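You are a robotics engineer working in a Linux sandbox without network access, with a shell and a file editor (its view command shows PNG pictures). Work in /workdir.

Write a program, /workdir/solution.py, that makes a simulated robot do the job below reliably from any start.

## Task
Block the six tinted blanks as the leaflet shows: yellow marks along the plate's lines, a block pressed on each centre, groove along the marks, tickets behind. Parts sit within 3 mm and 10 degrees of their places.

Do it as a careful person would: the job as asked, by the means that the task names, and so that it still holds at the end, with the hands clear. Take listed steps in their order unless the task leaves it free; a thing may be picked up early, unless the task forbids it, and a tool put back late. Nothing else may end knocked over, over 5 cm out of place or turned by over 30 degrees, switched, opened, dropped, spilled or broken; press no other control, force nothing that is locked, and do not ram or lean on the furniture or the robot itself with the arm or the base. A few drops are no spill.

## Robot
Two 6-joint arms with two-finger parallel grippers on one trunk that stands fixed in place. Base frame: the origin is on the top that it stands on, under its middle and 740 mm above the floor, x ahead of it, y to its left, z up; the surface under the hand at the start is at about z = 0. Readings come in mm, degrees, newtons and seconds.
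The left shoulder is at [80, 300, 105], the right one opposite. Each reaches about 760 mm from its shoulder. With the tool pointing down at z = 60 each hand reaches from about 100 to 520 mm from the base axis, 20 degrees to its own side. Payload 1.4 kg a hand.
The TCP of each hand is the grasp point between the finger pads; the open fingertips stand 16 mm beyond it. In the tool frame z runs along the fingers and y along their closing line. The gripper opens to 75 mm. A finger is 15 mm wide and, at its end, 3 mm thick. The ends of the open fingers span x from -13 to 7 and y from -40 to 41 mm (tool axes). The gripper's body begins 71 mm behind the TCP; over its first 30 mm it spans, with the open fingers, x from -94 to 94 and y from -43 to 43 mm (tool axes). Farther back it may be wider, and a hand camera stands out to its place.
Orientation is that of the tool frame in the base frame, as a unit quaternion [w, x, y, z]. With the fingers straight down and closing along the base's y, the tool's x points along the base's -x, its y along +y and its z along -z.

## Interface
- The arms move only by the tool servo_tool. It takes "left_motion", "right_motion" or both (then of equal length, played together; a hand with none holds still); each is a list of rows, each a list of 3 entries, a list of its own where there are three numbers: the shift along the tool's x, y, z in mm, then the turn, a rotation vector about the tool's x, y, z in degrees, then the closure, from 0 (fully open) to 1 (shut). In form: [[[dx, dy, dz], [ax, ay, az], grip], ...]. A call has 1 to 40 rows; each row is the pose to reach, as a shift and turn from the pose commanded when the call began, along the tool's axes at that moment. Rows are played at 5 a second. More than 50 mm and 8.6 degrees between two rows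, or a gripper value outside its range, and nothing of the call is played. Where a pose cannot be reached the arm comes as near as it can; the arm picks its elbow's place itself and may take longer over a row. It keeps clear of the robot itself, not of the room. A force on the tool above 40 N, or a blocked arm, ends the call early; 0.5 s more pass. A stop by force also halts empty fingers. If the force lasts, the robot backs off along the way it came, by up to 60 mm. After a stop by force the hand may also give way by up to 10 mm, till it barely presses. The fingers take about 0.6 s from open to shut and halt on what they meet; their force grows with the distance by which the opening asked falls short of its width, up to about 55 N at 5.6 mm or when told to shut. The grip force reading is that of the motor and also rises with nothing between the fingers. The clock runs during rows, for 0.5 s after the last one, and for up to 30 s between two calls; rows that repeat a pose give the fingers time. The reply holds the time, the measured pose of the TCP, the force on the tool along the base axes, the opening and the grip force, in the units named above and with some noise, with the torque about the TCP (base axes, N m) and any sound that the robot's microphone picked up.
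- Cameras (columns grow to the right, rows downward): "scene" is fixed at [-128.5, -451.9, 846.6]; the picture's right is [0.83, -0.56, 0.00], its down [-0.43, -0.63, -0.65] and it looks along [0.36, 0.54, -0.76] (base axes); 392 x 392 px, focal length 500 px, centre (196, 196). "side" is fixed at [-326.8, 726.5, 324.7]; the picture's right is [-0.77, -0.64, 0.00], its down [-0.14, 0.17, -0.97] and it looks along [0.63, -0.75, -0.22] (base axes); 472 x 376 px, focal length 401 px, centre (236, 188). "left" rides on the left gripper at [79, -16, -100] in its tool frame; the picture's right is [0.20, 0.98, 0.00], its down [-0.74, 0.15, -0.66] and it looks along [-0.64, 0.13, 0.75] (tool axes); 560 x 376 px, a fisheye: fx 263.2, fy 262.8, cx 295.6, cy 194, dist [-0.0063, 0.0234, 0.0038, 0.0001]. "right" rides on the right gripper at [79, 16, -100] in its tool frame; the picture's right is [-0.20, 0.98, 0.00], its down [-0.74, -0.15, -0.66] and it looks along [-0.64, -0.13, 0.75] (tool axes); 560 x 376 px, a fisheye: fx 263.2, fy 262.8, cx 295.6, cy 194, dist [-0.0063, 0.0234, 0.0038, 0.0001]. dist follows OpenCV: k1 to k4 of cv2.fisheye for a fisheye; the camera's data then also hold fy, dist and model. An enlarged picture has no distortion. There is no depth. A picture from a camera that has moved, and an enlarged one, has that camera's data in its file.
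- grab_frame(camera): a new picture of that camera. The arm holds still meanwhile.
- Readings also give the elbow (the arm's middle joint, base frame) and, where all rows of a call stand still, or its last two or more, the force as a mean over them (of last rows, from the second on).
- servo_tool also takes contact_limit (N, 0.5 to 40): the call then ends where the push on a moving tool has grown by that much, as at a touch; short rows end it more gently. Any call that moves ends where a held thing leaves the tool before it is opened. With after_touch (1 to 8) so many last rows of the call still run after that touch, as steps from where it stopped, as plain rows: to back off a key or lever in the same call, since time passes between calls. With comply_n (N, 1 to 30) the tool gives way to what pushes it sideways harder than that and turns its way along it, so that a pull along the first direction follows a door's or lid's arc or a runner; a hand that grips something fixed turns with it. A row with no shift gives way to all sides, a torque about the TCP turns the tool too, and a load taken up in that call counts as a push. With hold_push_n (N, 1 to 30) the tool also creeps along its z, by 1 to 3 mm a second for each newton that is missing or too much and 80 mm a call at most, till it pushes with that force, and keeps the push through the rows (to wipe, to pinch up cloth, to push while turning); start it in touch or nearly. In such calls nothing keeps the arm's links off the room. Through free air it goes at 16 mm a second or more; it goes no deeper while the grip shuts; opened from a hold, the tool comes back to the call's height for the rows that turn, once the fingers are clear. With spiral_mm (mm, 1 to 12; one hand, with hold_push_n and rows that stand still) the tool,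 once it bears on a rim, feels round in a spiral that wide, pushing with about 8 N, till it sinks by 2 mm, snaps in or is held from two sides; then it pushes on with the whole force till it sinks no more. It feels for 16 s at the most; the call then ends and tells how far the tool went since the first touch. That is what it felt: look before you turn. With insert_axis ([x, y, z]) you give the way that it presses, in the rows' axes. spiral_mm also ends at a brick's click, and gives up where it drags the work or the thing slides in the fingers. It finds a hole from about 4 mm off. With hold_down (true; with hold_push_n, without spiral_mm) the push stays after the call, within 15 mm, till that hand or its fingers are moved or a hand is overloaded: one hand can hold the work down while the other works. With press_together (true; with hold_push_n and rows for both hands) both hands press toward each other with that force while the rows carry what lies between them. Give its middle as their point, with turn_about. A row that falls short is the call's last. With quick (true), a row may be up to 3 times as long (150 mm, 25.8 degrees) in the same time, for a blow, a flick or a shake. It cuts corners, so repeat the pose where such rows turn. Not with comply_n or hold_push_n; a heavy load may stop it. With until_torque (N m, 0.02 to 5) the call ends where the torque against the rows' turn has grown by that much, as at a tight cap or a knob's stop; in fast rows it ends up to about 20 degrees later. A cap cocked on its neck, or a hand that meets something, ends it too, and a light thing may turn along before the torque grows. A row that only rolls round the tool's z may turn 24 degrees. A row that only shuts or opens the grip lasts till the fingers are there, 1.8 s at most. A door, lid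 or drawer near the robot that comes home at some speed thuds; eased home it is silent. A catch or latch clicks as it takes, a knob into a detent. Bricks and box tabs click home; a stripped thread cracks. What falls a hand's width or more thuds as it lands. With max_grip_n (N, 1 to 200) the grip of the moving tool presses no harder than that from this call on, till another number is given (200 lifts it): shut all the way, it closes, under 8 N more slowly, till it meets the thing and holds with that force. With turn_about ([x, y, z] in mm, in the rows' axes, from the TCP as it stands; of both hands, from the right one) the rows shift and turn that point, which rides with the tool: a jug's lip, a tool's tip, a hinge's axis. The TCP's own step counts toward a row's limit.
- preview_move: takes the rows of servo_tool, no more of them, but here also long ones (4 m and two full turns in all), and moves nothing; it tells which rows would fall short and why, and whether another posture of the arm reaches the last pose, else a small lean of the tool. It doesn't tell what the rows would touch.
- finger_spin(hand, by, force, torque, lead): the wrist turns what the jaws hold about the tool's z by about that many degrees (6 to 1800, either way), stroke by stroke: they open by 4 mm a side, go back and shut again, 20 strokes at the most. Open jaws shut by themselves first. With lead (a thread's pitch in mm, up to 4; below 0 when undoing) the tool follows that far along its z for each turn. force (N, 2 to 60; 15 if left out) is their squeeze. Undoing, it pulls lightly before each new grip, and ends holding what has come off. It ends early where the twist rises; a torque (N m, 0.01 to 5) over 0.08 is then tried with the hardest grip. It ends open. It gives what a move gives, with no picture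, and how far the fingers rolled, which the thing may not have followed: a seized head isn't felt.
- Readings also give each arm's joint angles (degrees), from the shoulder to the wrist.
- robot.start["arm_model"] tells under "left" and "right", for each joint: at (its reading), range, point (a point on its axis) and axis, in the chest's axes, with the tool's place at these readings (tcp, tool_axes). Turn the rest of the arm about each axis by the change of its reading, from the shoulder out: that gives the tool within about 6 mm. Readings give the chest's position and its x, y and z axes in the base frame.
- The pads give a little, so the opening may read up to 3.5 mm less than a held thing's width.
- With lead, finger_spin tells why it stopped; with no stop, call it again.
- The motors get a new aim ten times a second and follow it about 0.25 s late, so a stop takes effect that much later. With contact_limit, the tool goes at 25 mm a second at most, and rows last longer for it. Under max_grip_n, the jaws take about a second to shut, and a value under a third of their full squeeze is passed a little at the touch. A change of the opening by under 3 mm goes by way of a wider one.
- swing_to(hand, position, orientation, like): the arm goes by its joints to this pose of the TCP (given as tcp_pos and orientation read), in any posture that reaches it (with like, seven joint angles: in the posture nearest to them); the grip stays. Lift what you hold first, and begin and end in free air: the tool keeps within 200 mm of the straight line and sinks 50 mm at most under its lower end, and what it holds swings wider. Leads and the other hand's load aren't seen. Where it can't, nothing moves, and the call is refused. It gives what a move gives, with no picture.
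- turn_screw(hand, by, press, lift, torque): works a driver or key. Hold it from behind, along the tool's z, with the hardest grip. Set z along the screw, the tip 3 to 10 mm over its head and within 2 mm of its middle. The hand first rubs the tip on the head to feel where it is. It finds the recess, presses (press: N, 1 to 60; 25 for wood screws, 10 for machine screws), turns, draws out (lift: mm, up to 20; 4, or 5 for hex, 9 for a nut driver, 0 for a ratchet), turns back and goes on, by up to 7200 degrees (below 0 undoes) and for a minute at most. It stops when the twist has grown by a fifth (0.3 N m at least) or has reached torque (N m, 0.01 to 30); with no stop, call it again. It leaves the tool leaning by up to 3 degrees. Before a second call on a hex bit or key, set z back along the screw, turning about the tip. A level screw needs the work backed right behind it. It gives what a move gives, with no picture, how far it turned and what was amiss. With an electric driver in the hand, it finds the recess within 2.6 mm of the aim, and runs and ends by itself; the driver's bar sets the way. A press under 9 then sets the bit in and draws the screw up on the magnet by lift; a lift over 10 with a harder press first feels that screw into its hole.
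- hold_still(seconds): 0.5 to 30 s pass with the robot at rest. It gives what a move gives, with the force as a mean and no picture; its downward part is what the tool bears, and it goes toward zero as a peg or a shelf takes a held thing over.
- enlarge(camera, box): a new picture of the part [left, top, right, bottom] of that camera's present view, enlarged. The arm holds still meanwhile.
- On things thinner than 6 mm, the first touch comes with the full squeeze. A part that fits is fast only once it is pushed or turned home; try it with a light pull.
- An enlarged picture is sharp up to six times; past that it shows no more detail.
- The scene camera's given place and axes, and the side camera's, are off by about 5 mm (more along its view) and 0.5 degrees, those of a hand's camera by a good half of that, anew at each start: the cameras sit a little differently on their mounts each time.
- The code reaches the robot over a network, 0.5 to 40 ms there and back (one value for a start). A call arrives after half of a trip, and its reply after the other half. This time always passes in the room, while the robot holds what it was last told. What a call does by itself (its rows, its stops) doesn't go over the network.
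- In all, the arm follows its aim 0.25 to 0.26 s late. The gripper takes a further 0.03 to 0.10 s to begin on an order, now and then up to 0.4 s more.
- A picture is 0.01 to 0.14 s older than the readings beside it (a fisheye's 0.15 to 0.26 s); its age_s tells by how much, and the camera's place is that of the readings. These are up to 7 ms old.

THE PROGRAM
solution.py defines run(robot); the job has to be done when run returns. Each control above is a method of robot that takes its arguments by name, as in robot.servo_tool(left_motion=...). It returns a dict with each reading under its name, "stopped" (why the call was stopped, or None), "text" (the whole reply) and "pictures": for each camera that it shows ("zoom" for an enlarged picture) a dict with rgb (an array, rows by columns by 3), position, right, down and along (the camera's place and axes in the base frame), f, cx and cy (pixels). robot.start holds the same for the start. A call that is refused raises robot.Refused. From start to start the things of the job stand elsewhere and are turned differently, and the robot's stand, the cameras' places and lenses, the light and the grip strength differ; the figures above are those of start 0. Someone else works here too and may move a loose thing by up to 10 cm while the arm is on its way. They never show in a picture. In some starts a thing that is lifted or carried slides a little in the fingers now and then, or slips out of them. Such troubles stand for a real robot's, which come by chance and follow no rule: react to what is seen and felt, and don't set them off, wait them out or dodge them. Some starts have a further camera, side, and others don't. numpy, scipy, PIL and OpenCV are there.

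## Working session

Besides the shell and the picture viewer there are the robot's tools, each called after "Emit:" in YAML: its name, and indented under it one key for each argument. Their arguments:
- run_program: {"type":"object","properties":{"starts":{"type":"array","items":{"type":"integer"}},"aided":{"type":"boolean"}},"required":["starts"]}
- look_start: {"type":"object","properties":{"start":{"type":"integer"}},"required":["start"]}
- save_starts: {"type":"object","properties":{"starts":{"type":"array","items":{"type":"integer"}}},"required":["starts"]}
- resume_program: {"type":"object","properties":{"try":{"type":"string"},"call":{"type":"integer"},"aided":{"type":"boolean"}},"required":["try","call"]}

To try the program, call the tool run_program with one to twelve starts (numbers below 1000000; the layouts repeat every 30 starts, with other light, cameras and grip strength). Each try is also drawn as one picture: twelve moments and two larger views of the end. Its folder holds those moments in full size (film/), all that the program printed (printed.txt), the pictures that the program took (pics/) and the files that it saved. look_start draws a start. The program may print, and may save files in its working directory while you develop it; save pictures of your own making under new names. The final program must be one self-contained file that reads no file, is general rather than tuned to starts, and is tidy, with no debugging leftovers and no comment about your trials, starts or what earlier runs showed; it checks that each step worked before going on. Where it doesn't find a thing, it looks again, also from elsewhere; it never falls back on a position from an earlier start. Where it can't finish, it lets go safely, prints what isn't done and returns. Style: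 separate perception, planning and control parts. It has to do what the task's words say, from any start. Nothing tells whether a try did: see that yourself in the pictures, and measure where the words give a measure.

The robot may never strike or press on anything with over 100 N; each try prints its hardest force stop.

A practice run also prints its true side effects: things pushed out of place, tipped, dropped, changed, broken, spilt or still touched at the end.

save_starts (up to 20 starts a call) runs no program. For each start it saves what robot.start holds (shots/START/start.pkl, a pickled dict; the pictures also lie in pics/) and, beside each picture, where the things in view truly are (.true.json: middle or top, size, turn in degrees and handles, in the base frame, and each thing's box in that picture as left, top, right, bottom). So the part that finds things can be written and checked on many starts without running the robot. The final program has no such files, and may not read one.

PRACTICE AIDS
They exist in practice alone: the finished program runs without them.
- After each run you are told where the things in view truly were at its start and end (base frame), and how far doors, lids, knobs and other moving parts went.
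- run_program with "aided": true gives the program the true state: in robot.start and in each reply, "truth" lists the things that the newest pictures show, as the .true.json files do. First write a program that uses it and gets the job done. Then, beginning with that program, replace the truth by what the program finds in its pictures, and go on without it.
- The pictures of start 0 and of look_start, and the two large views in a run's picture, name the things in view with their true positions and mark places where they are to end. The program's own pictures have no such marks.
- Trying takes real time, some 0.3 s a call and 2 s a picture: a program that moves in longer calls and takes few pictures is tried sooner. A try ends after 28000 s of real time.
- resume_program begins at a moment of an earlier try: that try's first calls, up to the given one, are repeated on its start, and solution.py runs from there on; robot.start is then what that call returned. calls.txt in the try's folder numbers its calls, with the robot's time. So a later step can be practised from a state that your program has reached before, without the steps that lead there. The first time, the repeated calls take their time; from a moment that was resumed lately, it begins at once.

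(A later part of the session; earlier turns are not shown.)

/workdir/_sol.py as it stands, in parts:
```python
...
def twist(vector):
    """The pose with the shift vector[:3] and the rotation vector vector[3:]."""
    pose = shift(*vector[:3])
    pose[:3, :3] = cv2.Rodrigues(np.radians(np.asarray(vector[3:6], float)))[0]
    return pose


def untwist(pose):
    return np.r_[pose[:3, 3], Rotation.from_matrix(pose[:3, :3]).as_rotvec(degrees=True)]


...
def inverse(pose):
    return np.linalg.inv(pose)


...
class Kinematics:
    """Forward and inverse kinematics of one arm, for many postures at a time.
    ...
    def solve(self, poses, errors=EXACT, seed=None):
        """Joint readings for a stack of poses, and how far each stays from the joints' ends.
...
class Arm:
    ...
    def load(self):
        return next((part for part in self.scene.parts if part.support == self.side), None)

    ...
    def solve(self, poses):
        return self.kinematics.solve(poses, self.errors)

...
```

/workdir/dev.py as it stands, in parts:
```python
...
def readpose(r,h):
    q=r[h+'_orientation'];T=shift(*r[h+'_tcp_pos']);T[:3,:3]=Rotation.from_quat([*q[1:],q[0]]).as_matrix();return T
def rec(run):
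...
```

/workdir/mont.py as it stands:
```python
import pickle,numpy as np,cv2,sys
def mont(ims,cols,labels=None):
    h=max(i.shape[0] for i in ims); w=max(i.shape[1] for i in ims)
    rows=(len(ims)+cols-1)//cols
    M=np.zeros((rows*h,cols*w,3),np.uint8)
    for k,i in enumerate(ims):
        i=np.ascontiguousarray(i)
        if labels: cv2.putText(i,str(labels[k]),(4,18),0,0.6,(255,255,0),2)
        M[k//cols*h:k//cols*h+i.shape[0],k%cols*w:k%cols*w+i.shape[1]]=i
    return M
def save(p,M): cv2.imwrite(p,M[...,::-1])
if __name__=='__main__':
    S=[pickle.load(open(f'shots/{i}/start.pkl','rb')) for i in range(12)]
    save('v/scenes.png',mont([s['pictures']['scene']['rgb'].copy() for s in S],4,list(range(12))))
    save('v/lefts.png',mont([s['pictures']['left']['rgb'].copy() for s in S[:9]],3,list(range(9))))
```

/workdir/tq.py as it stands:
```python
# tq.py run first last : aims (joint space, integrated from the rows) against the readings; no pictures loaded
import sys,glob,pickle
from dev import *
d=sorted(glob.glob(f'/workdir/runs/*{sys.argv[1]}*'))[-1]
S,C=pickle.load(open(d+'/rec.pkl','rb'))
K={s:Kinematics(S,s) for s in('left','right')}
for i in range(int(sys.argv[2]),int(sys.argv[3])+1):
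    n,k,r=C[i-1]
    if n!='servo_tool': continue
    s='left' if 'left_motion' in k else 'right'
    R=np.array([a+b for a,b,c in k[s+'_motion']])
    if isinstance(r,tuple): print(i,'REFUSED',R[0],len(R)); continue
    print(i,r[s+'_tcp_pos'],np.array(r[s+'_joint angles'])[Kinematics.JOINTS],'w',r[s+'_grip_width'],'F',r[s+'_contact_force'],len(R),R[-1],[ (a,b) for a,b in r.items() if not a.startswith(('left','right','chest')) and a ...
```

```bash
cd /workdir && python3 tq.py 037_start305 806 842; grep -h PICK runs/037*/log.txt | sed 's/.*sag/sag/' | awk 'NR%9==0'
```

```text
806 [404.1, 118.5, 95.9] [ 33.5  31.3  71.3  76.8  90.8 -55.8] w 0.3 F [1.8, -0.8, 1.1] 14 [-190.14  -14.88  -14.72    1.24   -1.79    3.49] []
809 [403.1, 118.8, 83.9] [ 32.7  28.7  77.4  71.1  88.6 -56.9] w 0.3 F [2.7, -2.6, 1.0] 4 [ 2.47  0.6   5.83 -1.28 -3.7   0.3 ] []
812 [404.1, 119.9, 84.1] [ 32.8  28.7  77.4  71.   89.4 -56.9] w 0.3 F [-0.3, 0.2, -0.1] 3 [ 1.41 -0.31  0.21 -0.07  1.11 -0.01] []
813 [404.5, 120.4, 84.3] [ 32.7  28.7  77.5  71.   89.4 -56.9] w 0.3 F [2.7, -1.0, -0.1] 3 [ 0.43  0.76 -0.13 -0.22  0.17  0.05] []
816 [404.2, 120.1, 83.6] [ 32.8  28.7  77.6  70.8  89.4 -56.9] w 0.3 F [1.8, -1.3, -1.0] 3 [-0.22 -0.17  0.06 -0.06 -0.07  0.14] []
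817 [405.1, 119.6, 83.6] [ 32.7  28.7  77.7  70.4  89.4 -56.9] w 0.3 F [-1.2, 0.5, -0.8] 3 [-0.36  0.54  0.07 -0.14 -0.09 -0.06] []
818 [404.7, 120.0, 83.5] [ 32.8  28.7  77.7  70.7  89.4 -57. ] w 0.3 F [-1.3, 1.0, -0.7] 3 [ 0.15  0.11 -0.04 -0.04  0.05 -0.02] []
821 [403.7, 121.0, 74.0] [ 32.7  30.1  77.8  70.7  89.4 -57. ] w 0.3 F [-3.0, 2.8, -0.9] 6 [ 1.79 -3.13 18.82  2.69  1.63  0.12] []
824 [404.0, 121.7, 81.4] [ 31.8  27.6  79.5  69.2  87.4 -57.6] w 0.3 F [3.1, -1.5, 0.7] 3 [ -0.69   2.19 -17.7   -2.47  -4.17  -0.13] []
827 [405.1, 120.7, 81.2] [ 31.8  27.6  79.5  68.8  87.5 -57.6] w 0.3 F [1.5, -0.7, 0.1] 3 [ 0.41 -0.53  1.32  0.21  0.36 -0.15] []
828 [404.2, 120.9, 81.5] [ 31.9  27.6  79.5  68.9  87.6 -57.5] w 0.3 F [4.1, -2.3, 1.6] 3 [ 0.12  1.23 -0.08 -0.35  0.1  -0.08] []
829 [404.7, 120.9, 81.4] [ 31.9  27.6  79.6  68.8  87.6 -57.6] w 0.3 F [2.8, -2.6, 0.6] 3 [ 0.36  0.37 -0.1  -0.1   0.13  0.05] []
832 [403.7, 121.7, 81.4] [ 31.9  27.6  79.6  69.1  87.6 -57.5] w 0.3 F [2.6, -1.8, 0.7] 3 [ 0.6  -2.28 -0.17  0.33  0.22  0.02] []
833 [403.5, 122.2, 81.3] [ 31.8  27.6  79.6  69.1  87.6 -57.6] w 0.3 F [1.9, -1.7, -0.3] 3 [-0.16 -0.13  0.05  0.06 -0.06  0.08] []
834 [404.9, 121.1, 81.1] [ 31.9  27.5  79.7  68.7  87.7 -57.6] w 0.3 F [0.2, 0.2, -0.5] 3 [-0.33  0.55  0.06 -0.12 -0.08  0.05] []
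835 [403.6, 122.2, 81.1] [ 31.9  27.6  79.7  69.1  87.7 -57.6] w 0.3 F [-1.4, 0.9, -1.7] 3 [ 0.21 -0.22 -0.05  0.02  0.06 -0.13] []
836 [404.1, 121.7, 81.2] [ 31.9  27.5  79.7  68.9  87.6 -57.6] w 0.3 F [-0.2, -0.9, 0.1] 3 [ 0.09 -0.09 -0.01  0.06  0.02  0.2 ] []
839 [403.0, 122.2, 74.0] [ 31.9  28.4  80.2  68.7  87.6 -57.6] w 0.3 F [0.6, 0.1, 0.7] 5 [ 2.02 -1.98 15.99  2.06  1.19 -0.13] []
842 [401.9, 121.9, 79.0] [ 32.1  27.9  79.7  69.3  87.9 -57.1] w 0.3 F [0.2, 0.3, -1.8] 2 [ -3.17   1.13 -20.9   -2.39  -0.57  -0.14] []
sag [0.1 -0.1 -0.1 -0.2 0.0 0.2] fr [0.2 0.7 0.6 0.7 0.3 0.2]
sag [-0.0 -0.1 -0.1 -0.1 0.0 -0.0] fr [0.2 0.7 0.6 0.7 0.4 0.4]
sag [0.0 -0.1 0.0 0.1 0.0 0.0] fr [0.2 0.7 0.6 0.6 0.4 0.4]
sag [-0.1 -0.3 0.1 -0.0 0.0 -0.0] fr [0.2 0.7 0.5 0.6 0.5 0.4]
sag [-0.1 -0.4 -0.1 -0.1 -0.0 -0.2] fr [0.2 0.7 0.5 0.5 0.5 0.4]
sag [-0.0 -0.0 -0.0 -0.1 0.0 -0.1] fr [0.2 0.6 0.6 0.7 0.4 0.4]
sag [0.1 -0.1 -0.3 -0.1 0.3 0.1] fr [0.2 0.8 0.6 0.7 0.4 0.4]
sag [-0.0 0.0 -0.0 0.0 -0.1 -0.0] fr [0.1 0.8 0.5 0.5 0.5 0.3]
sag [-0.1 -0.1 0.1 -0.2 0.1 0.0] fr [0.2 0.6 0.6 0.6 0.4 0.3]
sag [-0.1 -0.2 0.1 -0.2 0.1 -0.0] fr [0.1 0.8 0.6 0.7 0.5 0.3]
sag [-0.1 -0.1 0.1 -0.2 0.0 -0.1] fr [0.2 0.7 0.5 0.6 0.4 0.3]
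sag [0.3 0.5 -0.1 -0.5 -0.0 -0.4] fr [0.2 0.7 0.5 0.5 0.5 0.2]
sag [0.1 -0.1 -0.2 0.0 -0.1 -0.1] fr [0.2 0.7 0.5 0.6 0.4 0.3]
sag [3.1 -4.1 -2.4 2.4 4.9 1.5] fr [1.5 0.6 1.4 0.3 0.1 0.1]
sag [-0.0 -0.1 -0.0 -0.0 -0.1 0.0] fr [0.2 0.7 0.5 0.6 0.4 0.3]
sag [0.1 0.1 -0.2 0.0 0.0 -0.2] fr [0.2 0.6 0.5 0.6 0.4 0.4]
sag [0.1 -0.5 0.5 -0.4 0.1 0.1] fr [0.3 0.8 0.5 0.6 0.4 0.3]
sag [-0.0 0.1 -0.3 0.2 -0.1 -0.0] fr [0.2 0.8 0.5 0.7 0.4 0.3]
sag [-0.1 -0.1 -0.3 0.0 -0.0 0.0] fr [0.1 0.7 0.6 0.7 0.4 0.3]
sag [0.2 0.1 -0.2 0.0 -0.1 0.1] fr [0.2 0.7 0.6 0.5 0.4 0.4]
```

```bash
cd /workdir && cat src/10_geometry.py | sed -n 95,223p
```

```text
        corners = np.array(corners, float)
        planes = np.unique(ConvexHull(corners).equations.round(4), axis=0)
        touching = (np.abs(corners @ planes[:, :3].T + planes[:, 3]) < 0.05).astype(int)
        pairs = corners[np.argwhere(np.triu(touching @ touching.T >= 2, 1))]
        wire = [np.linspace(a, b, 2 + int(np.linalg.norm(b - a) / 6)) for a, b in pairs]
        return cls(planes, np.unique(np.concatenate(wire), axis=0))

    @classmethod
    def box(cls, xs, ys, zs):
        return cls.hull(list(itertools.product(xs, ys, zs)))

    @classmethod
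    def drum(cls, x, y, radii, zs, sides=16):
        """An upright cylinder; radii is one number or the two half axes of an oval."""
        angles = np.arange(sides) * 2 * np.pi / sides
        ring = np.c_[np.cos(angles), np.sin(angles)] * radii + [x, y]
        return cls.hull([(*point, z) for point in ring for z in zs])

    def at(self, pose):
        return Solid(self.planes @ inverse(pose), carry(pose, self.wire))

    def clearance(self, points):
        """A lower bound of each point's distance from the body; negative inside."""
        return (points @ self.planes[:, :3].T + self.planes[:, 3]).max(axis=-1)

    def gap(self, other):
        return min(self.clearance(other.wire).min(), other.clearance(self.wire).min())

    def hides(self, eye, points, margin):
        """Whether the body, grown by the margin, lies between the eye and each point."""
        start = self.planes[:, :3] @ eye + self.planes[:, 3] - margin
        slope = (points - eye) @ self.planes[:, :3].T
        slope = np.where(np.abs(slope) < 1e-9, 1e-9, slope)
        crossing = -start / slope
        enters = np.where(slope < 0, crossing, 0.0).max(axis=-1)
        leaves = np.where(slope > 0, crossing, 1.0).min(axis=-1)
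        return enters < np.minimum(leaves, 1.0)


class Kinematics:
    """Forward and inverse kinematics of one arm, for many postures at a time.

    errors holds by how much the six joints read off, then the shift and the tilt of the arm's foot.
    """

    JOINTS, EXACT = [0, 1, 3, 4, 5, 6], np.zeros(11)
    SHOULDER, ELBOW, WRIST, ROLL = 1, 2, [3, 4, 5], 5

    def __init__(self, start, side):
        model = start["arm_model"][side]
        chest = np.eye(4)
        chest[:3, :3] = np.array(start["chest axes"]).T
        chest[:3, 3] = start["chest position"]
        self.rest = np.array(model["at"])[self.JOINTS]
        self.limits = np.array(model["range"], float)[self.JOINTS]
        self.limits[self.ELBOW, 0] += 6.0        # the arm is not steady when nearly straight
        self.points = carry(chest, model["point"])[self.JOINTS]
        self.axes = unit(np.array(model["axis"])[self.JOINTS] @ chest[:3, :3].T)
        tool = shift(*model["tcp"])
        tool[:3, :3] = Rotation.from_matrix(np.array(model["tool_axes"]).T).as_matrix()
        self.tool = chest @ tool
        self.base = self.points[0]

    def _links(self, joints, errors):
        """The motion of each link away from the rest posture."""
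        angles = np.radians(joints + errors[:6] - self.rest)
        motion, links = shift(*self.base) @ twist(np.r_[errors[6:], 0]) @ shift(*-self.base), []
        for k, (point, axis) in enumerate(zip(self.points, self.axes)):
            cross = np.cross(np.eye(3), axis)
            angle = angles[..., k, None, None]
            spin = np.eye(3) + np.sin(angle) * cross + (1 - np.cos(angle)) * (cross @ cross)
            step = np.zeros(spin.shape[:-2] + (4, 4))
            step[..., :3, :3], step[..., :3, 3], step[..., 3, 3] = spin, point - spin @ point, 1
            motion = motion @ step
            links.append(motion)
        return links

    def forward(self, joints, errors=EXACT):
        return self._links(np.asarray(joints, float), errors)[-1] @ self.tool

    def _rates(self, links, points):
        """For each joint, the velocity of a point of the hand and the hand's spin, per radian."""
        rates = []
        for link, point, axis in zip(links, self.points, self.axes):
            direction = link[..., :3, :3] @ axis
            pivot = link[..., :3, :3] @ point + link[..., :3, 3]
            rates.append(np.concatenate([np.cross(direction, points - pivot), direction], axis=-1))
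        return np.stack(rates, axis=-2)

    def rates(self, joints, point, errors=EXACT):
        return self._rates(self._links(joints, errors), point)

    def azimuth(self, point):
        offset = np.asarray(point)[..., :2] - self.base[:2]
        return np.degrees(np.arctan2(offset[..., 1], offset[..., 0]))

    def _seed(self, poses):
        heading = self.azimuth(poses[:, :3, 3] - 150 * poses[:, :3, 2])
        facing = np.degrees(np.arctan2(-poses[:, 0, 1], poses[:, 1, 1]))
        joints = np.tile(self.rest, (len(poses), 1))
        joints[:, 0] = heading * np.sign(self.axes[0, 2])
        joints[:, self.ROLL] = wrap(facing - heading) * np.sign(self.axes[self.ROLL, 2])
        return joints

    def solve(self, poses, errors=EXACT, seed=None):
        """Joint readings for a stack of poses, and how far each stays from the joints' ends.

        That margin is negative for a pose out of reach.
        """
        poses = np.reshape(poses, (-1, 4, 4))
        joints = self._seed(poses) if seed is None else np.tile(seed, (len(poses), 1))
        lever = 200.0
        for _ in range(25):
            links = self._links(joints, errors)
            tool = links[-1] @ self.tool
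            spin = Rotation.from_matrix(poses[:, :3, :3] @ tool[:, :3, :3].transpose(0, 2, 1))
            error = np.c_[poses[:, :3, 3] - tool[:, :3, 3], lever * spin.as_rotvec()]
            miss = np.linalg.norm(error, axis=1)
            if miss.max() < 0.01:
                break
            rates = self._rates(links, tool[:, :3, 3]) * np.repeat([1, lever], 3)
            normal = rates @ rates.transpose(0, 2, 1) + 4.0 * np.eye(6)
            step = np.degrees(np.linalg.solve(normal, rates @ error[..., None])[..., 0])
            joints = joints + step * np.minimum(1, 25 / (np.abs(step).max(axis=1) + 1e-9))[:, None]
            joints[:, self.ELBOW] = np.clip(joints[:, self.ELBOW], *self.limits[self.ELBOW])
        joints[:, self.ROLL] = wrap(joints[:, self.ROLL])
        room = np.minimum(joints - self.limits[:, 0], self.limits[:, 1] - joints)
        room[:, self.ELBOW] /= 4
        return joints, np.where(miss < 0.3, room.min(axis=1), -miss)
```

```bash
cd /workdir && cat > lag.py <<'E'
# lag.py run side : for each longer move, aim minus reading per joint (commanded pose integrated from the rows)
import sys,glob,pickle
from dev import *
def lags(run,side):
    d=sorted(glob.glob(f'/workdir/runs/*{run}*'))[-1]
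    S,C=pickle.load(open(d+'/rec.pkl','rb'))
    K=Kinematics(S,side);cmd=readpose(S,side);q0=np.array(S[side+'_joint angles'])[K.JOINTS];a0=q0;out=[]
    for i,(n,k,r) in enumerate(C,1):
        if n!='servo_tool' or side+'_motion' not in k or isinstance(r,tuple): continue
        R=[np.array(a+b) for a,b,c in k[side+'_motion']]
        path=[cmd@twist(x) for x in R];cmd=path[-1]
        q=K.solve(readpose(r,side),seed=np.array(r[side+'_joint angles'])[K.JOINTS])[0][0]
        if r['stopped']: cmd=readpose(r,side)
        a=K.solve(cmd,seed=q)[0][0]
        out.append(dict(i=i,q=q,a=a,q0=q0,a0=a0,n=len(R),cmd=cmd,pose=readpose(r,side),path=path,F=r[side+'_contact_force'],odd=[(x,y) for x,y in r.items() if not x.startswith(('left','right','chest')) and x not in('time','text','pictures') and y]))
        q0,a0=q,a
    return out
if __name__=='__main__':
    for o in lags(sys.argv[1],sys.argv[2]):
        if int(sys.argv[3])<=o['i']<=int(sys.argv[4]) and (np.abs(o['q']-o['q0']).max()>5 or o['odd']):
            print(o['i'],o['n'],np.round(o['q']).astype(int),'lag',o['a']-o['q'],'tool',untwist(inverse(o['pose'])@o['cmd'])[:3].round(1),o['odd'] or '')
E
python3 lag.py 037_start305 left 0 830 | cut -c1-170 | awk 'NR%2==0' | head -75
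```

```text
6 12 [ 16 -21 105  85  93   7] lag [-0.54 -0.31  0.49  0.47  0.19 -0.22] tool [3.8 2.7 0.6] 
109 22 [ 29  -7 128  60  91 -22] lag [-0.16  0.38  0.32 -0.21  0.14 -0.53] tool [1.5 0.8 2.3] 
117 5 [ 29  -7 128  60  92 -21] lag [-0.11 -0.69 -0.72  0.74  0.   -0.13] tool [-1.  1. -5.] 
123 4 [ 39  21  97  60  92 -50] lag [ 0.33 -0.89  0.71 -1.    0.6   0.34] tool [-1.1  0.9 -2.2] 
146 13 [ 25   0 120  60  92 -86] lag [-0.45  0.69  0.5  -0.7   0.02 -0.8 ] tool [ 2.  -0.1  5. ] 
153 5 [ 25   1 120  60  92 -86] lag [-0.13 -0.78 -0.42  0.35  0.   -0.2 ] tool [ 0.7  1.4 -5. ] 
166 3 [ 56  23  92  66  91 -34] lag [-0.02 -0.9  -0.49  0.57  0.12 -0.1 ] tool [-0.2  0.9 -7.2] 
178 5 [71 48 51 81 91 56] lag [ 0.    0.46 -0.36  0.35 -0.05 -0.12] tool [0.4 0.4 1.8] 
198 3 [ 48  35  74  73  91 -42] lag [-0.09 -1.3  -0.55  0.49  0.03 -0.19] tool [ -0.2   1.5 -10.7] 
209 5 [  16   18  100   64   87 -100] lag [-0.01 -1.02 -0.56  0.62 -0.09 -0.07] tool [-0.4  1.  -8.2] 
213 10 [48 46 53 78 96 50] lag [ 0.25 -1.02  0.34 -0.61  0.52  0.08] tool [-1.6 -1.6 -5.8] 
223 4 [48 46 53 78 95 49] lag [-0.06  0.42 -0.19  0.42  0.01 -0.17] tool [0.8 1.4 2.2] 
227 21 [ 72  51  47  82  91 -95] lag [ 0.2   0.52  0.08 -0.18 -0.24  0.02] tool [-2.5  0.4  4.7] 
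237 22 [ 62  41  53  84  91 -18] lag [-0.13 -1.5   1.08 -0.82  0.22  0.25] tool [ 0.7  1.4 -5.7] 
241 5 [55 33 78 66 91 54] lag [ 0.28 -1.36  1.02 -1.02 -0.29 -0.15] tool [ 1.8 -2.  -4.8] 
257 22 [ -6  -6 126  60  92  26] lag [-0.27  0.71  0.13 -0.45  0.26 -0.38] tool [-1.3  1.4  3.1] 
264 5 [ -6  -5 125  61  92  29] lag [-0.07 -0.5  -0.62  0.36 -0.06 -0.06] tool [-2.  -0.8 -4. ] 
268 16 [ 52  -1 115  66  91 -97] lag [ 0.09  0.42  0.59 -0.46  0.01 -0.59] tool [-0.6 -0.6  4.4] 
282 3 [ 52   0 115  66  92 -98] lag [ 0.07 -0.83 -0.37  0.39  0.05  0.04] tool [ 0.1  0.5 -5.3] 
288 5 [  9   2 125  54  92 -62] lag [-0.01  0.52  0.74 -1.04 -0.35 -0.16] tool [-0.7 -1.   5.3] 
295 16 [ 55  24  85  72  91 -19] lag [ 0.24  0.32  0.92 -0.7  -0.32  0.01] tool [ 0.4 -2.7  5.6] 
306 3 [ 55  24  86  71  91 -19] lag [-0.01 -1.06 -0.56  0.38  0.1  -0.18] tool [-1.   1.  -8.1] 
310 8 [-10 -18 136  63  93  40] lag [-0.47  0.51  0.52 -0.65  0.15 -0.07] tool [-0.7  1.4  3.6] 
320 5 [ -9 -18 135  63  93  40] lag [-0.04 -0.7  -0.56  0.51 -0.04 -0.35] tool [-1.1 -0.5 -4. ] 
326 4 [54 27 85 67 92 99] lag [-0.09 -1.14  0.62 -0.71  0.41 -0.44] tool [-1.9 -0.9 -4.6] 
346 22 [68 41 53 75 79 20] lag [ 0.22  0.33  0.13 -0.52 -0.49 -0.43] tool [-0.  -2.4  3.4] 
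365 5 [ 79  51  44  66  68 -46] lag [ 0.02  0.64  0.38 -0.13 -0.06 -0.25] tool [ 4.  -0.9  6.3] 
369 8 [ 39   1 113  44 111  38] lag [-0.41  0.77  1.04 -1.3   0.1  -0.17] tool [2.9 2.2 8. ] 
392 3 [ 39   0 115  42 110  40] lag [-0.04 -0.17 -0.43 -0.54 -0.2  -0.28] tool [-4.4 -3.1 -1.7] 
558 9 [-17   6  94  80  93  32] lag [ 0.63  1.07 -0.54 -0.96 -0.14  0.56] tool [-3.8 -6.9  3. ] 
564 15 [ 55  33  57  79  85 -29] lag [-0.19  0.26  0.65 -1.08 -0.34 -0.83] tool [-1.1  2.2  4.9] 
574 18 [ 64  54  29  70  73 -31] lag [ 0.24 -0.31  2.65 -2.06 -0.75 -0.67] tool [ 1.5 -2.6  9.2] 
587 12 [ 8 17 81 79 92  3] lag [-0.2  -0.54  0.4  -0.84  0.17 -0.43] tool [-1.8  1.9 -0.7] 
601 11 [58 15 82 83 91  2] lag [-0.41 -1.01  1.68 -0.53 -0.05 -0.05] tool [4.7 2.1 1.7] 
607 20 [77 40 45 83 91  3] lag [ 0.44 -0.18  1.72 -1.45 -0.05 -0.45] tool [ 0.3 -3.2  5.9] 
613 11 [-17   6  94  81  93  32] lag [ 0.23 -0.4   0.87 -0.7   0.08 -0.19] tool [ 1.1 -0.2  2. ] 
620 15 [ 55  33  57  79  85 -30] lag [-0.21 -0.1   1.51 -1.35 -0.56 -0.64] tool [0.5 0.6 5.9] 
629 18 [ 64  53  31  69  73 -31] lag [ 0.27  0.31  1.31 -1.44 -0.47 -0.41] tool [ 0.6 -1.7  8.9] 
639 11 [10  3 97 80 92  4] lag [-0.11 -0.67  0.96 -0.57  0.29 -0.17] tool [1.8 1.5 1.4] 
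644 11 [58 15 83 82 91  3] lag [-0.32 -0.78  1.02  0.04 -0.17 -0.29] tool [ 4.5  1.5 -0. ] 
651 20 [77 41 44 83 91  3] lag [ 0.17 -0.49  2.53 -1.59 -0.13 -0.61] tool [ 2.4 -1.2  6.7] 
658 11 [-17   5  95  81  93  32] lag [ 0.04  0.22  0.11 -0.79 -0.12 -0.2 ] tool [-2.3 -2.   1.7] 
666 15 [ 55  32  59  79  85 -30] lag [-0.18  0.66  0.16 -0.97 -0.35 -0.66] tool [-2.2  2.7  5.8] 
675 18 [ 64  53  31  69  73 -31] lag [ 0.31  0.14  1.12 -1.45 -0.37 -0.6 ] tool [-1.1 -1.3  6.9] 
684 11 [10  3 97 80 92  4] lag [-0.3  -0.38  0.86 -0.59  0.17 -0.44] tool [1.  2.1 2.2] 
689 12 [39 32 59 82 92  3] lag [-0.16 -0.93  1.02 -0.19 -0.1  -0.41] tool [ 2.8  1.3 -2.2] 
699 18 [60 45 39 75 91  3] lag [ 0.14  0.32  1.08 -1.05 -0.24 -0.58] tool [ 1.1 -1.6  7.2] 
715 11 [-17   6  95  81  93  32] lag [-0.1  -0.17  0.47 -0.99  0.09  0.06] tool [-2.2 -0.7  1.7] 
723 15 [ 55  32  58  79  85 -30] lag [-0.32  0.48  0.63 -0.76 -0.65 -0.87] tool [0.2 1.6 6.1] 
733 18 [ 64  55  28  71  73 -31] lag [ 0.12 -1.24  4.04 -2.4  -0.7  -0.78] tool [ 2.8 -2.7  6.6] 
743 11 [10  3 97 80 92  4] lag [-0.26 -0.14  0.73 -0.45  0.36 -0.27] tool [0.9 2.3 2.5] 
748 12 [39 32 60 82 92  3] lag [ 0.01 -0.63  0.17 -0.35  0.14 -0.33] tool [-0.9  0.7 -3.2] 
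758 18 [60 45 39 75 91  3] lag [ 0.18  0.19  1.04 -1.06 -0.22 -0.41] tool [ 0.6 -2.   6. ] 
772 11 [ 14 -14 112  82  93   5] lag [-0.56 -0.1   0.85 -0.32 -0.12 -0.57] tool [1.9 1.6 3.1] 
778 22 [  8  20  88  74  93 -78] lag [-0.36 -0.57  0.73 -1.14  0.02 -0.91] tool [2.  2.3 0.1] 
806 14 [ 34  31  71  77  91 -56] lag [ 0.2   0.28  0.62 -1.14 -0.28 -0.11] tool [-3.1  0.7  4.9] 
```

```bash
cd /workdir && grep -v "  id #" runs/037_start303/log.txt | awk '/PICK/{n++} {a[n]=a[n] "\n" $0} /setback/{print a[n]}' | cut -c1-150 | head -75
```

```text
PICK #65 grey blank right lean 25 cost 5.1 [458 -112 20] sag [-0.0 -0.3 -0.2 0.1 0.1 -0.1] fr [0.2 0.7 0.6 0.7 0.4 0.4]
   #68 al 0.86 blank 0.93 hand[-0.1 2.2 28.6 -0.1 -0.6 -0.1]
   #71 al 0.68 blank 0.86 hand[-1.2 1.0 2.4 -0.2 -0.1 0.1]
   #75 al 0.88 blank 0.92 w53.8 held[-0.4 -0.2 12.4]
   #78 al 0.91 blank 0.95 miss[-2.2 4.7 23.2 0.7 1.2 0.8] F[4 6 1]
    poise [60 44 60 50 76 -27]
   #81 al 0.90 blank 0.92 miss[-0.5 -1.1 13.4 -0.7 -0.8 0.0] F[3 5 1]
    nudge 8x [-1.4 -1.1 0.1] -> [2.2 -0.3 0.1]
   #91 al 0.87 blank 0.91 miss[2.5 -2.7 14.0 -1.0 -1.6 -0.0] F[1 3 -0]
    nudge 3x [2.0 -1.0 0.1] -> [0.4 0.3 0.0]
   #96 al 0.85 blank 0.90 miss[1.3 -0.8 13.6 -0.5 -1.5 0.1] F[1 0 -1]
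   #99 al 0.89 blank 0.92 miss[0.7 -0.9 3.1 -0.4 -0.2 0.0] F[-3 -5 -2]
    poise [60 45 60 50 75 -27]
   #102 al 0.89 blank 0.91 miss[-0.6 0.3 6.8 0.0 -0.1 0.0] F[1 2 -1]
    nudge 9x [-1.1 -0.1 0.0] -> [0.1 0.4 -0.0]
   #113 al 0.87 blank 0.90 miss[1.3 -2.4 19.7 -0.1 -1.5 -0.0] F[-2 -3 0]
    nudge 1x [0.1 -1.3 0.1] -> [0.3 -0.3 0.2]
   #116 al 0.86 blank 0.90 miss[3.2 0.1 21.6 0.4 -2.0 0.5] F[-3 -4 -1]
    nudge 2x [0.4 1.7 0.1] -> [-0.1 -0.4 0.2]
   #120 al 0.91 blank 0.91 miss[1.8 -1.7 21.9 -0.1 -1.6 0.1] F[-1 -2 -1]
   #123 al 0.89 blank 0.91 miss[0.7 -1.4 5.0 0.3 0.2 -0.1] F[-0 -2 -0]
    poise [60 45 60 50 75 -27]
   #126 al 0.88 blank 0.90 miss[-0.5 -0.8 7.3 0.0 -0.3 -0.1] F[3 4 -0]
    nudge 11x [-0.3 -1.4 0.1] -> [-0.8 0.1 0.0]
   #139 al 0.85 blank 0.90 miss[1.8 1.6 18.6 0.8 -1.8 0.4] F[1 -0 -0]
    nudge 3x [-0.9 1.7 0.1] -> [0.2 0.0 0.2]
   #144 al 0.88 blank 0.90 miss[2.0 -0.6 18.3 0.2 -1.8 0.3] F[2 4 1]
   #147 al 0.88 blank 0.91 miss[0.4 -0.1 4.9 0.5 -0.2 0.2] F[-2 -2 -0]
    poise [59 45 59 50 75 -27]
   #150 al 0.85 blank 0.91 miss[0.5 -2.2 9.7 0.1 -0.8 -0.1] F[3 4 0]
    nudge 12x [0.3 -1.1 0.0] -> [1.7 0.5 0.1]
   #164 al 0.88 blank 0.89 miss[4.3 -3.0 23.6 -0.0 -2.8 0.2] F[2 1 -0]
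    nudge 5x [2.3 0.0 0.1] -> [0.4 0.2 0.1]
   #171 al 0.87 blank 0.91 miss[3.1 -0.7 25.0 0.7 -2.6 0.4] F[2 2 1]
    nudge 3x [-0.0 1.3 0.1] -> [0.3 0.3 0.1]
   #176 al 0.88 blank 0.90 miss[2.4 -2.5 25.4 0.4 -2.5 0.2] F[5 8 2]
   #179 al 0.88 blank 0.92 miss[0.8 -2.0 7.9 1.1 -0.6 0.0] F[-1 -3 0]
    poise [59 45 61 49 76 -27]
   #182 al 0.89 blank 0.90 miss[-3.2 -2.7 7.4 -0.2 -0.4 -0.6] F[3 3 0]
    nudge 8x [-2.8 -4.1 -0.0] -> [-0.3 0.4 0.0]
   #192 al 0.87 blank 0.90 miss[3.2 1.8 18.4 1.2 -3.2 0.5] F[2 2 -0]
    nudge 2x [-0.6 2.7 0.1] -> [-0.2 0.3 0.1]
   #196 al 0.85 blank 0.90 miss[2.7 -0.8 19.9 0.3 -3.0 0.2] F[-2 -1 -1]
   #199 al 0.86 blank 0.89 miss[2.4 -0.7 4.3 0.9 -1.5 0.1] F[-6 -8 -1]
    poise [59 45 60 50 76 -27]
   #202 al 0.89 blank 0.91 miss[-2.8 -3.5 9.8 0.3 -0.6 -0.4] F[-0 0 -2]
    nudge 8x [-1.2 -3.8 0.0] -> [-0.4 -0.3 0.1]
   #212 al 0.88 blank 0.90 miss[2.3 0.8 22.8 1.1 -2.2 0.4] F[4 6 1]
    nudge 1x [-0.3 2.0 0.1] -> [-0.0 -0.4 -0.0]
   #215 al 0.90 blank 0.90 miss[1.2 -1.7 23.0 0.6 -2.1 0.1] F[0 0 -1]
   #218 al 0.88 blank 0.92 miss[0.7 -2.9 5.8 1.2 -0.4 -0.1] F[-3 -4 0]
    poise [59 44 60 49 75 -27]
   #221 al 0.85 blank 0.89 miss[-1.0 -5.8 13.0 -0.3 -1.4 -0.5] F[5 9 2]
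    nudge 8x [0.4 -5.1 0.1] -> [0.7 0.2 0.1]
   #231 al 0.87 blank 0.90 miss[3.8 -0.4 19.7 1.2 -3.3 0.6] F[2 4 0]
    nudge 2x [1.3 1.7 0.2] -> [0.4 -0.3 0.3]
   #235 al 0.85 blank 0.90 miss[2.9 -0.8 20.1 1.0 -3.0 0.5] F[-3 -3 -2]
   #238 al 0.87 blank 0.89 miss[3.3 -1.4 5.8 1.5 -1.8 0.3] F[-1 -1 3]
    poise [59 45 59 50 76 -27]
   #241 al 0.89 blank 0.90 miss[-1.1 -3.5 9.8 -0.1 -0.5 -0.3] F[-0 0 -2]
    nudge 7x [-0.2 -3.4 0.1] -> [0.3 -0.1 0.1]
   #250 al 0.88 blank 0.90 miss[2.8 1.4 19.9 1.7 -2.3 0.5] F[3 4 0]
    nudge 2x [-0.3 2.5 0.1] -> [-0.3 0.4 0.1]
   #254 al 0.86 blank 0.91 miss[1.5 -1.5 19.8 1.1 -2.1 0.2] F[-2 -4 -3]
   #257 al 0.90 blank 0.90 miss[0.6 -1.2 4.0 1.5 -0.2 0.1] F[-2 -3 -1]
    poise [59 45 59 50 75 -27]
   #260 al 0.89 blank 0.90 miss[-0.4 -3.9 11.0 0.3 -1.3 -0.4] F[2 3 -1]
    nudge 8x [0.7 -3.8 0.0] -> [0.4 -0.4 0.1]
   #270 al 0.88 blank 0.89 miss[1.0 -1.0 13.1 1.2 -1.9 0.1] F[4 6 0]
    nudge 3x [0.3 -0.8 0.1] -> [-0.1 0.0 0.1]
   #275 al 0.87 blank 0.90 miss[1.5 1.3 16.7 1.7 -2.1 0.4] F[-3 -4 -2]
    nudge 1x [-0.9 1.4 0.1] -> [0.3 0.2 0.1]
   #278 al 0.86 blank 0.89 miss[2.4 -1.9 19.0 1.1 -2.3 0.1] F[4 5 1]
   #281 al 0.87 blank 0.92 miss[2.6 -0.9 6.7 1.6 -1.1 0.2] F[-0 -1 0]
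```

```bash
cd /workdir && grep -v "  id #" runs/037_start308/log.txt | awk '/PICK/{n++} {a[n]=a[n] "\n" $0} /setback/{print a[n]}' | cut -c1-150 | head -50;  grep -v "  id #" runs/037_start308/log.txt | awk '/PICK.*block/{n++} n==1{print}' | cut -c1-150
```

```text
PICK #506 green ticket left lean 30 cost 6.5 [367 350 8] sag [0.1 -0.0 -0.5 0.3 -0.0 0.1] fr [0.2 0.7 0.7 0.7 0.4 0.4]
   #510 al 0.81 ticket 0.90 hand[0.6 -4.3 29.6 -0.4 0.1 0.6]
   #514 al 0.74 ticket 0.94 hand[0.0 0.7 1.3 -0.3 0.1 -0.3]
   #518 al 0.79 ticket 1.00 d[0.3 -0.1 1.8 -0.1 -0.1 -0.1] w0.3 held[-2.0 0.1 10.9]
   #521 al 0.74 ticket 0.94 d[-2.5 1.8 5.1 0.7 -1.3 -0.1] miss[-7.8 -6.7 25.5 -1.3 0.7 -0.1] F[1 -0 -0]
    poise [30 44 56 67 64 -56]
   #524 al 0.69 ticket 0.98 d[-2.4 -0.3 -1.6 0.1 0.1 -0.0] miss[3.1 2.5 24.0 1.3 -4.6 -0.2] F[6 -2 1]
    nudge 1x [2.2 1.2 0.0] -> [-0.3 0.1 0.0]
   #527 al 0.69 ticket 0.98 miss[0.8 1.6 23.4 1.1 -3.4 -0.1] F[-1 -0 0]
   #530 al 0.69 ticket 0.93 miss[-0.2 1.2 14.4 0.2 -2.7 -0.0] F[-0 1 2]
    poise [30 44 56 67 64 -56]
   #533 al 0.71 ticket 0.97 miss[1.1 0.3 17.7 0.6 -3.0 -0.2] F[3 -2 0]
    nudge 5x [0.2 0.7 0.1] -> [-0.1 0.2 0.2]
   #540 al 0.71 ticket 0.98 miss[1.8 1.5 25.3 1.3 -3.4 -0.1] F[0 -1 -1]
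    nudge 7x [0.4 0.6 0.0] -> [-0.3 0.1 -0.0]
   #549 al 0.73 ticket 0.97 d[-2.5 0.6 0.7 0.1 -0.1 0.0] miss[-0.6 2.1 27.2 1.3 -3.5 0.0] F[2 -2 0]
    nudge 2x [-0.6 -1.3 0.1] -> [0.2 -0.1 0.0]
   #553 al 0.71 ticket 0.97 d[1.5 -0.0 -0.5 -0.0 0.4 -0.1] miss[2.3 1.4 28.8 1.3 -3.5 -0.2] F[-1 1 -1]
   #556 al 0.69 ticket 0.96 miss[1.6 0.8 13.4 -0.2 -2.2 -0.2] F[-4 3 0]
    poise [30 43 58 66 64 -56]
   #559 al 0.68 ticket 0.98 miss[2.1 1.0 23.8 1.3 -3.7 -0.2] F[3 -1 1]
    nudge 1x [0.1 1.3 0.0] -> [0.0 -0.3 0.1]
   #562 al 0.69 ticket 0.98 d[-1.5 -0.2 0.8 0.1 -0.0 -0.0] miss[0.3 2.5 24.7 1.6 -3.0 -0.1] F[-2 0 -2]
   #565 al 0.67 ticket 0.98 d[-1.5 -0.4 0.8 -0.1 0.4 0.1] miss[-0.5 1.8 14.2 0.4 -2.0 0.0] F[-5 3 -1]
    poise [30 44 57 66 63 -56]
   #568 al 0.69 ticket 0.97 miss[2.7 1.6 20.7 1.0 -3.8 -0.2] F[1 0 -1]
    nudge 12x [2.1 1.1 0.1] -> [-1.3 0.7 0.2]
   #582 al 0.71 ticket 0.97 miss[0.7 1.1 31.0 1.1 -3.2 -0.1] F[-4 2 -1]
    nudge 1x [-0.8 -0.2 0.1] -> [-0.3 0.0 0.0]
   #585 al 0.70 ticket 0.97 miss[0.2 2.0 31.3 1.3 -3.5 -0.0] F[3 -1 -0]
    nudge 1x [-0.4 -1.0 0.0] -> [0.0 -0.2 0.1]
   #588 al 0.71 ticket 0.97 miss[1.9 1.5 32.0 1.2 -3.5 -0.2] F[-1 0 -1]
   #591 al 0.67 ticket 0.96 d[-2.3 -0.3 0.9 0.1 0.2 0.0] miss[-0.2 -0.6 13.9 -0.6 -2.0 -0.1] F[0 1 0]
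    poise [30 43 57 66 64 -56]
   #594 al 0.70 ticket 0.99 miss[3.2 1.9 26.2 1.3 -4.0 0.0] F[2 -2 1]
    nudge 8x [1.2 0.9 -0.1] -> [1.9 0.5 0.0]
   #604 al 0.70 ticket 0.97 miss[2.7 4.0 28.8 1.8 -3.8 0.0] F[2 -1 -0]
    nudge 8x [2.1 -0.3 -0.0] -> [-0.8 0.2 -0.0]
   #614 al 0.72 ticket 0.97 miss[1.8 1.4 30.5 1.2 -3.6 -0.0] F[0 -0 0]
   #617 al 0.69 ticket 0.95 d[-1.9 -0.3 1.1 0.1 -0.0 -0.0] miss[-0.5 -1.0 14.1 -0.6 -2.4 -0.0] F[-3 1 0]
    poise [30 44 56 67 64 -56]
   #620 al 0.69 ticket 0.98 miss[-0.9 2.5 24.2 0.7 -3.4 0.3] F[4 -2 0]
    nudge 4x [0.6 -1.3 -0.2] -> [-0.2 -0.3 -0.2]
   #626 al 0.71 ticket 0.97 miss[1.2 1.5 27.9 0.5 -3.8 0.1] F[1 -0 0]
    nudge 8x [0.4 0.6 -0.1] -> [-1.8 0.2 -0.1]
   #636 al 0.69 ticket 0.97 miss[-1.2 1.5 29.5 0.5 -3.8 0.3] F[2 -1 1]
    nudge 8x [-1.1 -1.1 -0.1] -> [-1.1 0.8 -0.2]
   #646 al 0.73 ticket 0.98 miss[-0.1 -0.3 30.6 0.1 -3.8 0.1] F[0 -0 0]
   #649 al 0.71 ticket 0.97 d[-1.8 -0.3 1.0 0.0 0.1 -0.0] miss[-1.8 -2.3 14.6 -1.7 -2.6 0.2] F[-2 1 2]
PICK #207 red block left lean 0 cost 0.9 [238 357 9] sag [-0.1 -0.0 -0.6 0.3 -0.1 -0.1] fr [0.2 0.7 0.6 0.7 0.4 0.4]
   #211 al 0.88 block 0.95 hand[5.2 -0.3 26.8 -0.6 -0.4 1.2]
   #215 al 0.86 block 0.97 hand[-0.0 -0.0 1.5 0.1 0.2 -0.0]
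   #219 al 0.87 block 0.96 w13.5 held[-0.3 0.5 12.9]
   #222 al 0.79 block 1.00 miss[0.8 -0.3 30.3 0.5 0.1 0.1] F[1 0 2]
    poise [31 16 101 67 92 -29]
   #225 al 0.81 block 1.00 miss[-1.9 -1.9 12.3 -1.9 1.1 -0.1] F[2 -1 1]
    nudge 1x [-0.6 0.8 0.2] -> [0.4 0.1 0.2]
   #228 al 0.78 block 1.00 miss[-2.0 -3.5 12.2 -2.5 1.1 -0.3] F[2 -1 -0]
    nudge 8x [0.8 0.1 0.2] -> [0.4 -0.0 0.1]
   #238 al 0.80 block 1.00 miss[-2.9 -2.7 11.9 -2.3 1.4 -0.5] F[4 -2 0]
    nudge 3x [0.4 1.1 0.3] -> [-0.1 0.1 0.1]
   #243 al 0.79 block 1.00 miss[-1.4 -2.0 12.1 -2.2 1.2 -0.1] F[1 -1 -0]
  #245 push 24 [2.1 -1.5 23.3]
   #251 al 0.77 block 0.90 d[1.7 2.3 -0.3 -2.9 1.7 1.2] AT[1.7 2.3 1.2]
```

```bash
cd /workdir && python3 tq.py 037_start308 238 251; echo; python3 tq.py 037_start308 525 531; python3 tq.py 037_start308 550 556; echo;  python3 tq.py 037_start303 94 100; python3 tq.py 037_start303 118 124; cat b5.py; grep -n "SLOT_DEPTH\|PIN_TOP\|PLATE_SEAT_TOP =" src/22_models.py | head
```

```text
239 [319.6, 178.4, 67.2] [ 31.2  15.6 101.   66.7  93.  -29.2] w 13.5 F [1.4, -1.0, 1.7] 3 [ 0.8   1.35 -0.   -0.34  0.05 -0.19] []
240 [319.7, 178.9, 67.0] [ 31.   15.6 100.9  66.7  93.  -28.8] w 13.5 F [0.2, -1.2, 0.6] 3 [ 0.28  0.14 -0.08 -0.17  0.1  -0.47] []
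241 [318.9, 178.1, 66.8] [ 31.   15.6 100.9  66.8  92.5 -28.8] w 13.5 F [1.1, -1.0, -0.5] 3 [-0.65 -0.79  0.16  0.31 -0.21  0.14] []
244 [315.7, 179.7, 55.2] [ 31.1  18.  101.1  66.9  92.7 -28.8] w 13.5 F [-0.8, 0.7, 2.0] 6 [ 1.91 -1.42 16.81  1.94  3.06  0.07] []
245 [314.3, 179.9, 54.3] [ 31.   18.  101.5  66.8  92.5 -28.8] w 13.5 F [2.4, -1.0, 23.1] 14 [  1.57 -12.85  33.54   4.39   2.1    0.03] []
246 [314.9, 179.5, 55.1] [ 31.1  17.8 101.5  66.7  92.6 -28.8] w 13.5 F [-0.3, -0.2, 0.4] 6 [  1.62   8.21 -37.91  -4.57  -2.55  -0.04] []
247 [314.9, 179.3, 55.3] [ 31.2  17.8 101.4  66.7  92.6 -28.8] w 17.4 F [-1.0, 0.9, 0.0] 3 [-0.55  0.3  -0.87 -0.28 -0.24  0.14] []
248 [315.0, 179.4, 55.2] [ 31.2  17.8 101.4  66.7  92.6 -28.8] w 27.6 F [-0.5, 0.5, 0.0] 3 [-0.15 -0.1  -0.22 -0.1   0.06 -0.01] []
249 [315.1, 180.1, 80.8] [ 31.1  16.5  97.2  72.2  92.6 -28.9] w 27.6 F [-0.8, 1.4, -2.1] 3 [  3.05   0.12 -30.49  -0.28  -0.51  -0.03] []

525 [457.7, 22.0, 73.7] [ 30.3  43.9  55.8  67.5  64.2 -56. ] w 0.3 F [-0.7, -0.5, 0.5] 3 [ 3.92 -0.3   2.58  0.46  1.34  0.1 ] []
528 [457.7, 22.1, 64.8] [ 30.3  45.4  55.2  67.9  64.2 -56. ] w 0.3 F [-0.5, 0.8, 1.6] 5 [10.26 -0.77 16.96  1.91  1.42 -1.11] []
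531 [456.6, 21.7, 67.9] [ 30.2  44.4  56.3  67.1  63.7 -56.1] w 0.3 F [3.0, -1.5, 0.5] 2 [-13.67  -0.82 -20.77  -2.07  -2.3    1.43] []
550 [456.8, 20.6, 79.1] [ 30.4  43.5  55.3  68.   63.8 -56.1] w 0.3 F [-0.4, 0.0, -1.0] 3 [-3.67 -0.15 -1.28  0.   -0.68  0.38] []
551 [457.0, 21.1, 79.0] [ 30.3  43.6  55.3  68.   63.9 -56.1] w 0.3 F [-0.7, 1.2, -1.4] 3 [ 1.04 -1.24 -0.21  0.23  0.27 -0.22] []
554 [457.2, 20.0, 64.4] [ 30.4  45.8  54.5  68.3  64.  -56.1] w 0.3 F [-4.5, 3.0, 0.5] 7 [11.69  1.03 21.63  2.06  1.44 -1.17] []

94 [308.1, 168.0, 58.7] [ 59.7  44.4  60.1  48.9  75.5 -27. ] w 53.8 F [0.9, 0.1, -0.6] 3 [ 0.38 -0.03 -0.08  0.03  0.1   0.03] []
97 [308.1, 167.3, 46.5] [ 59.6  45.8  59.9  48.9  75.5 -27. ] w 53.8 F [-3.2, -4.7, -1.7] 6 [14.32  2.32 18.85 -1.19  2.37  0.67] []
100 [307.6, 166.2, 52.5] [ 59.6  45.2  59.7  49.6  75.4 -27. ] w 53.8 F [1.2, 1.7, -1.3] 2 [-17.11   0.23 -26.89   0.72  -2.7   -0.6 ] []
118 [309.4, 167.9, 66.3] [ 59.4  44.7  57.8  51.   75.1 -27. ] w 53.8 F [-1.2, -2.3, -1.4] 3 [ 1.51  0.4  -0.29 -0.04  0.38  0.1 ] []
121 [309.1, 167.2, 49.2] [ 59.4  46.6  57.8  50.8  75.1 -27. ] w 53.8 F [-0.3, -1.7, -0.2] 8 [17.4   1.1  26.04 -1.45  2.91  0.83] []
124 [307.1, 167.1, 53.1] [ 59.6  45.1  59.8  49.4  75.3 -27. ] w 53.8 F [2.6, 4.0, -0.3] 2 [-16.27   1.1  -23.85   2.2   -3.4   -1.21] []
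# b5.py run call... : replay with own source; draws the last trace of the measure() ending at those calls
from ra import *
from dev import draw,mont,save
import cv2
want=[int(a) for a in sys.argv[2:]];ims=[];L=[]
def hook(m,R):
    last={}
    p=m.Tracer.polish
    def P(s,st): last['fit']=p(s,st);last['t']=s;return last['fit']
    m.Tracer.polish=P
    f=m.Eyes.measure
    def g(s,v,part):
        r=f(s,v,part)
        if R.i in want:
            F=last['fit'];e=last['t'].place(F.state)
            ims.append(cv2.resize(draw(v.picture,e,F.found),(600,600),interpolation=cv2.INTER_AREA));L.append(f"{R.i} {[(int((e.channel==ch).sum()),round(float(F.found[e.channel==ch].mean()),2)) for ch in np.unique(e.channel)]}")
        if R.i>=max(want): raise End()
        return r
    m.Eyes.measure=g
replay(sys.argv[1],hook)
save('v/b1.png',mont(ims,2,L))
17:PLATE_TOP, PLATE_SEAT_TOP, PIN_TOP, SLOT_TOP = 10.0, 22.0, 28.0, 23.0
18:SEAT_RADIUS, PIN_OFFSET, SLOT_X, SLOT_DEPTH = 18.55, 21.3, 100.0, SLOT_TOP - PLATE_TOP
49:            solids.append(Solid.drum(x + dx, y + dy, 2.5, (PLATE_TOP, PIN_TOP), sides=4))
```

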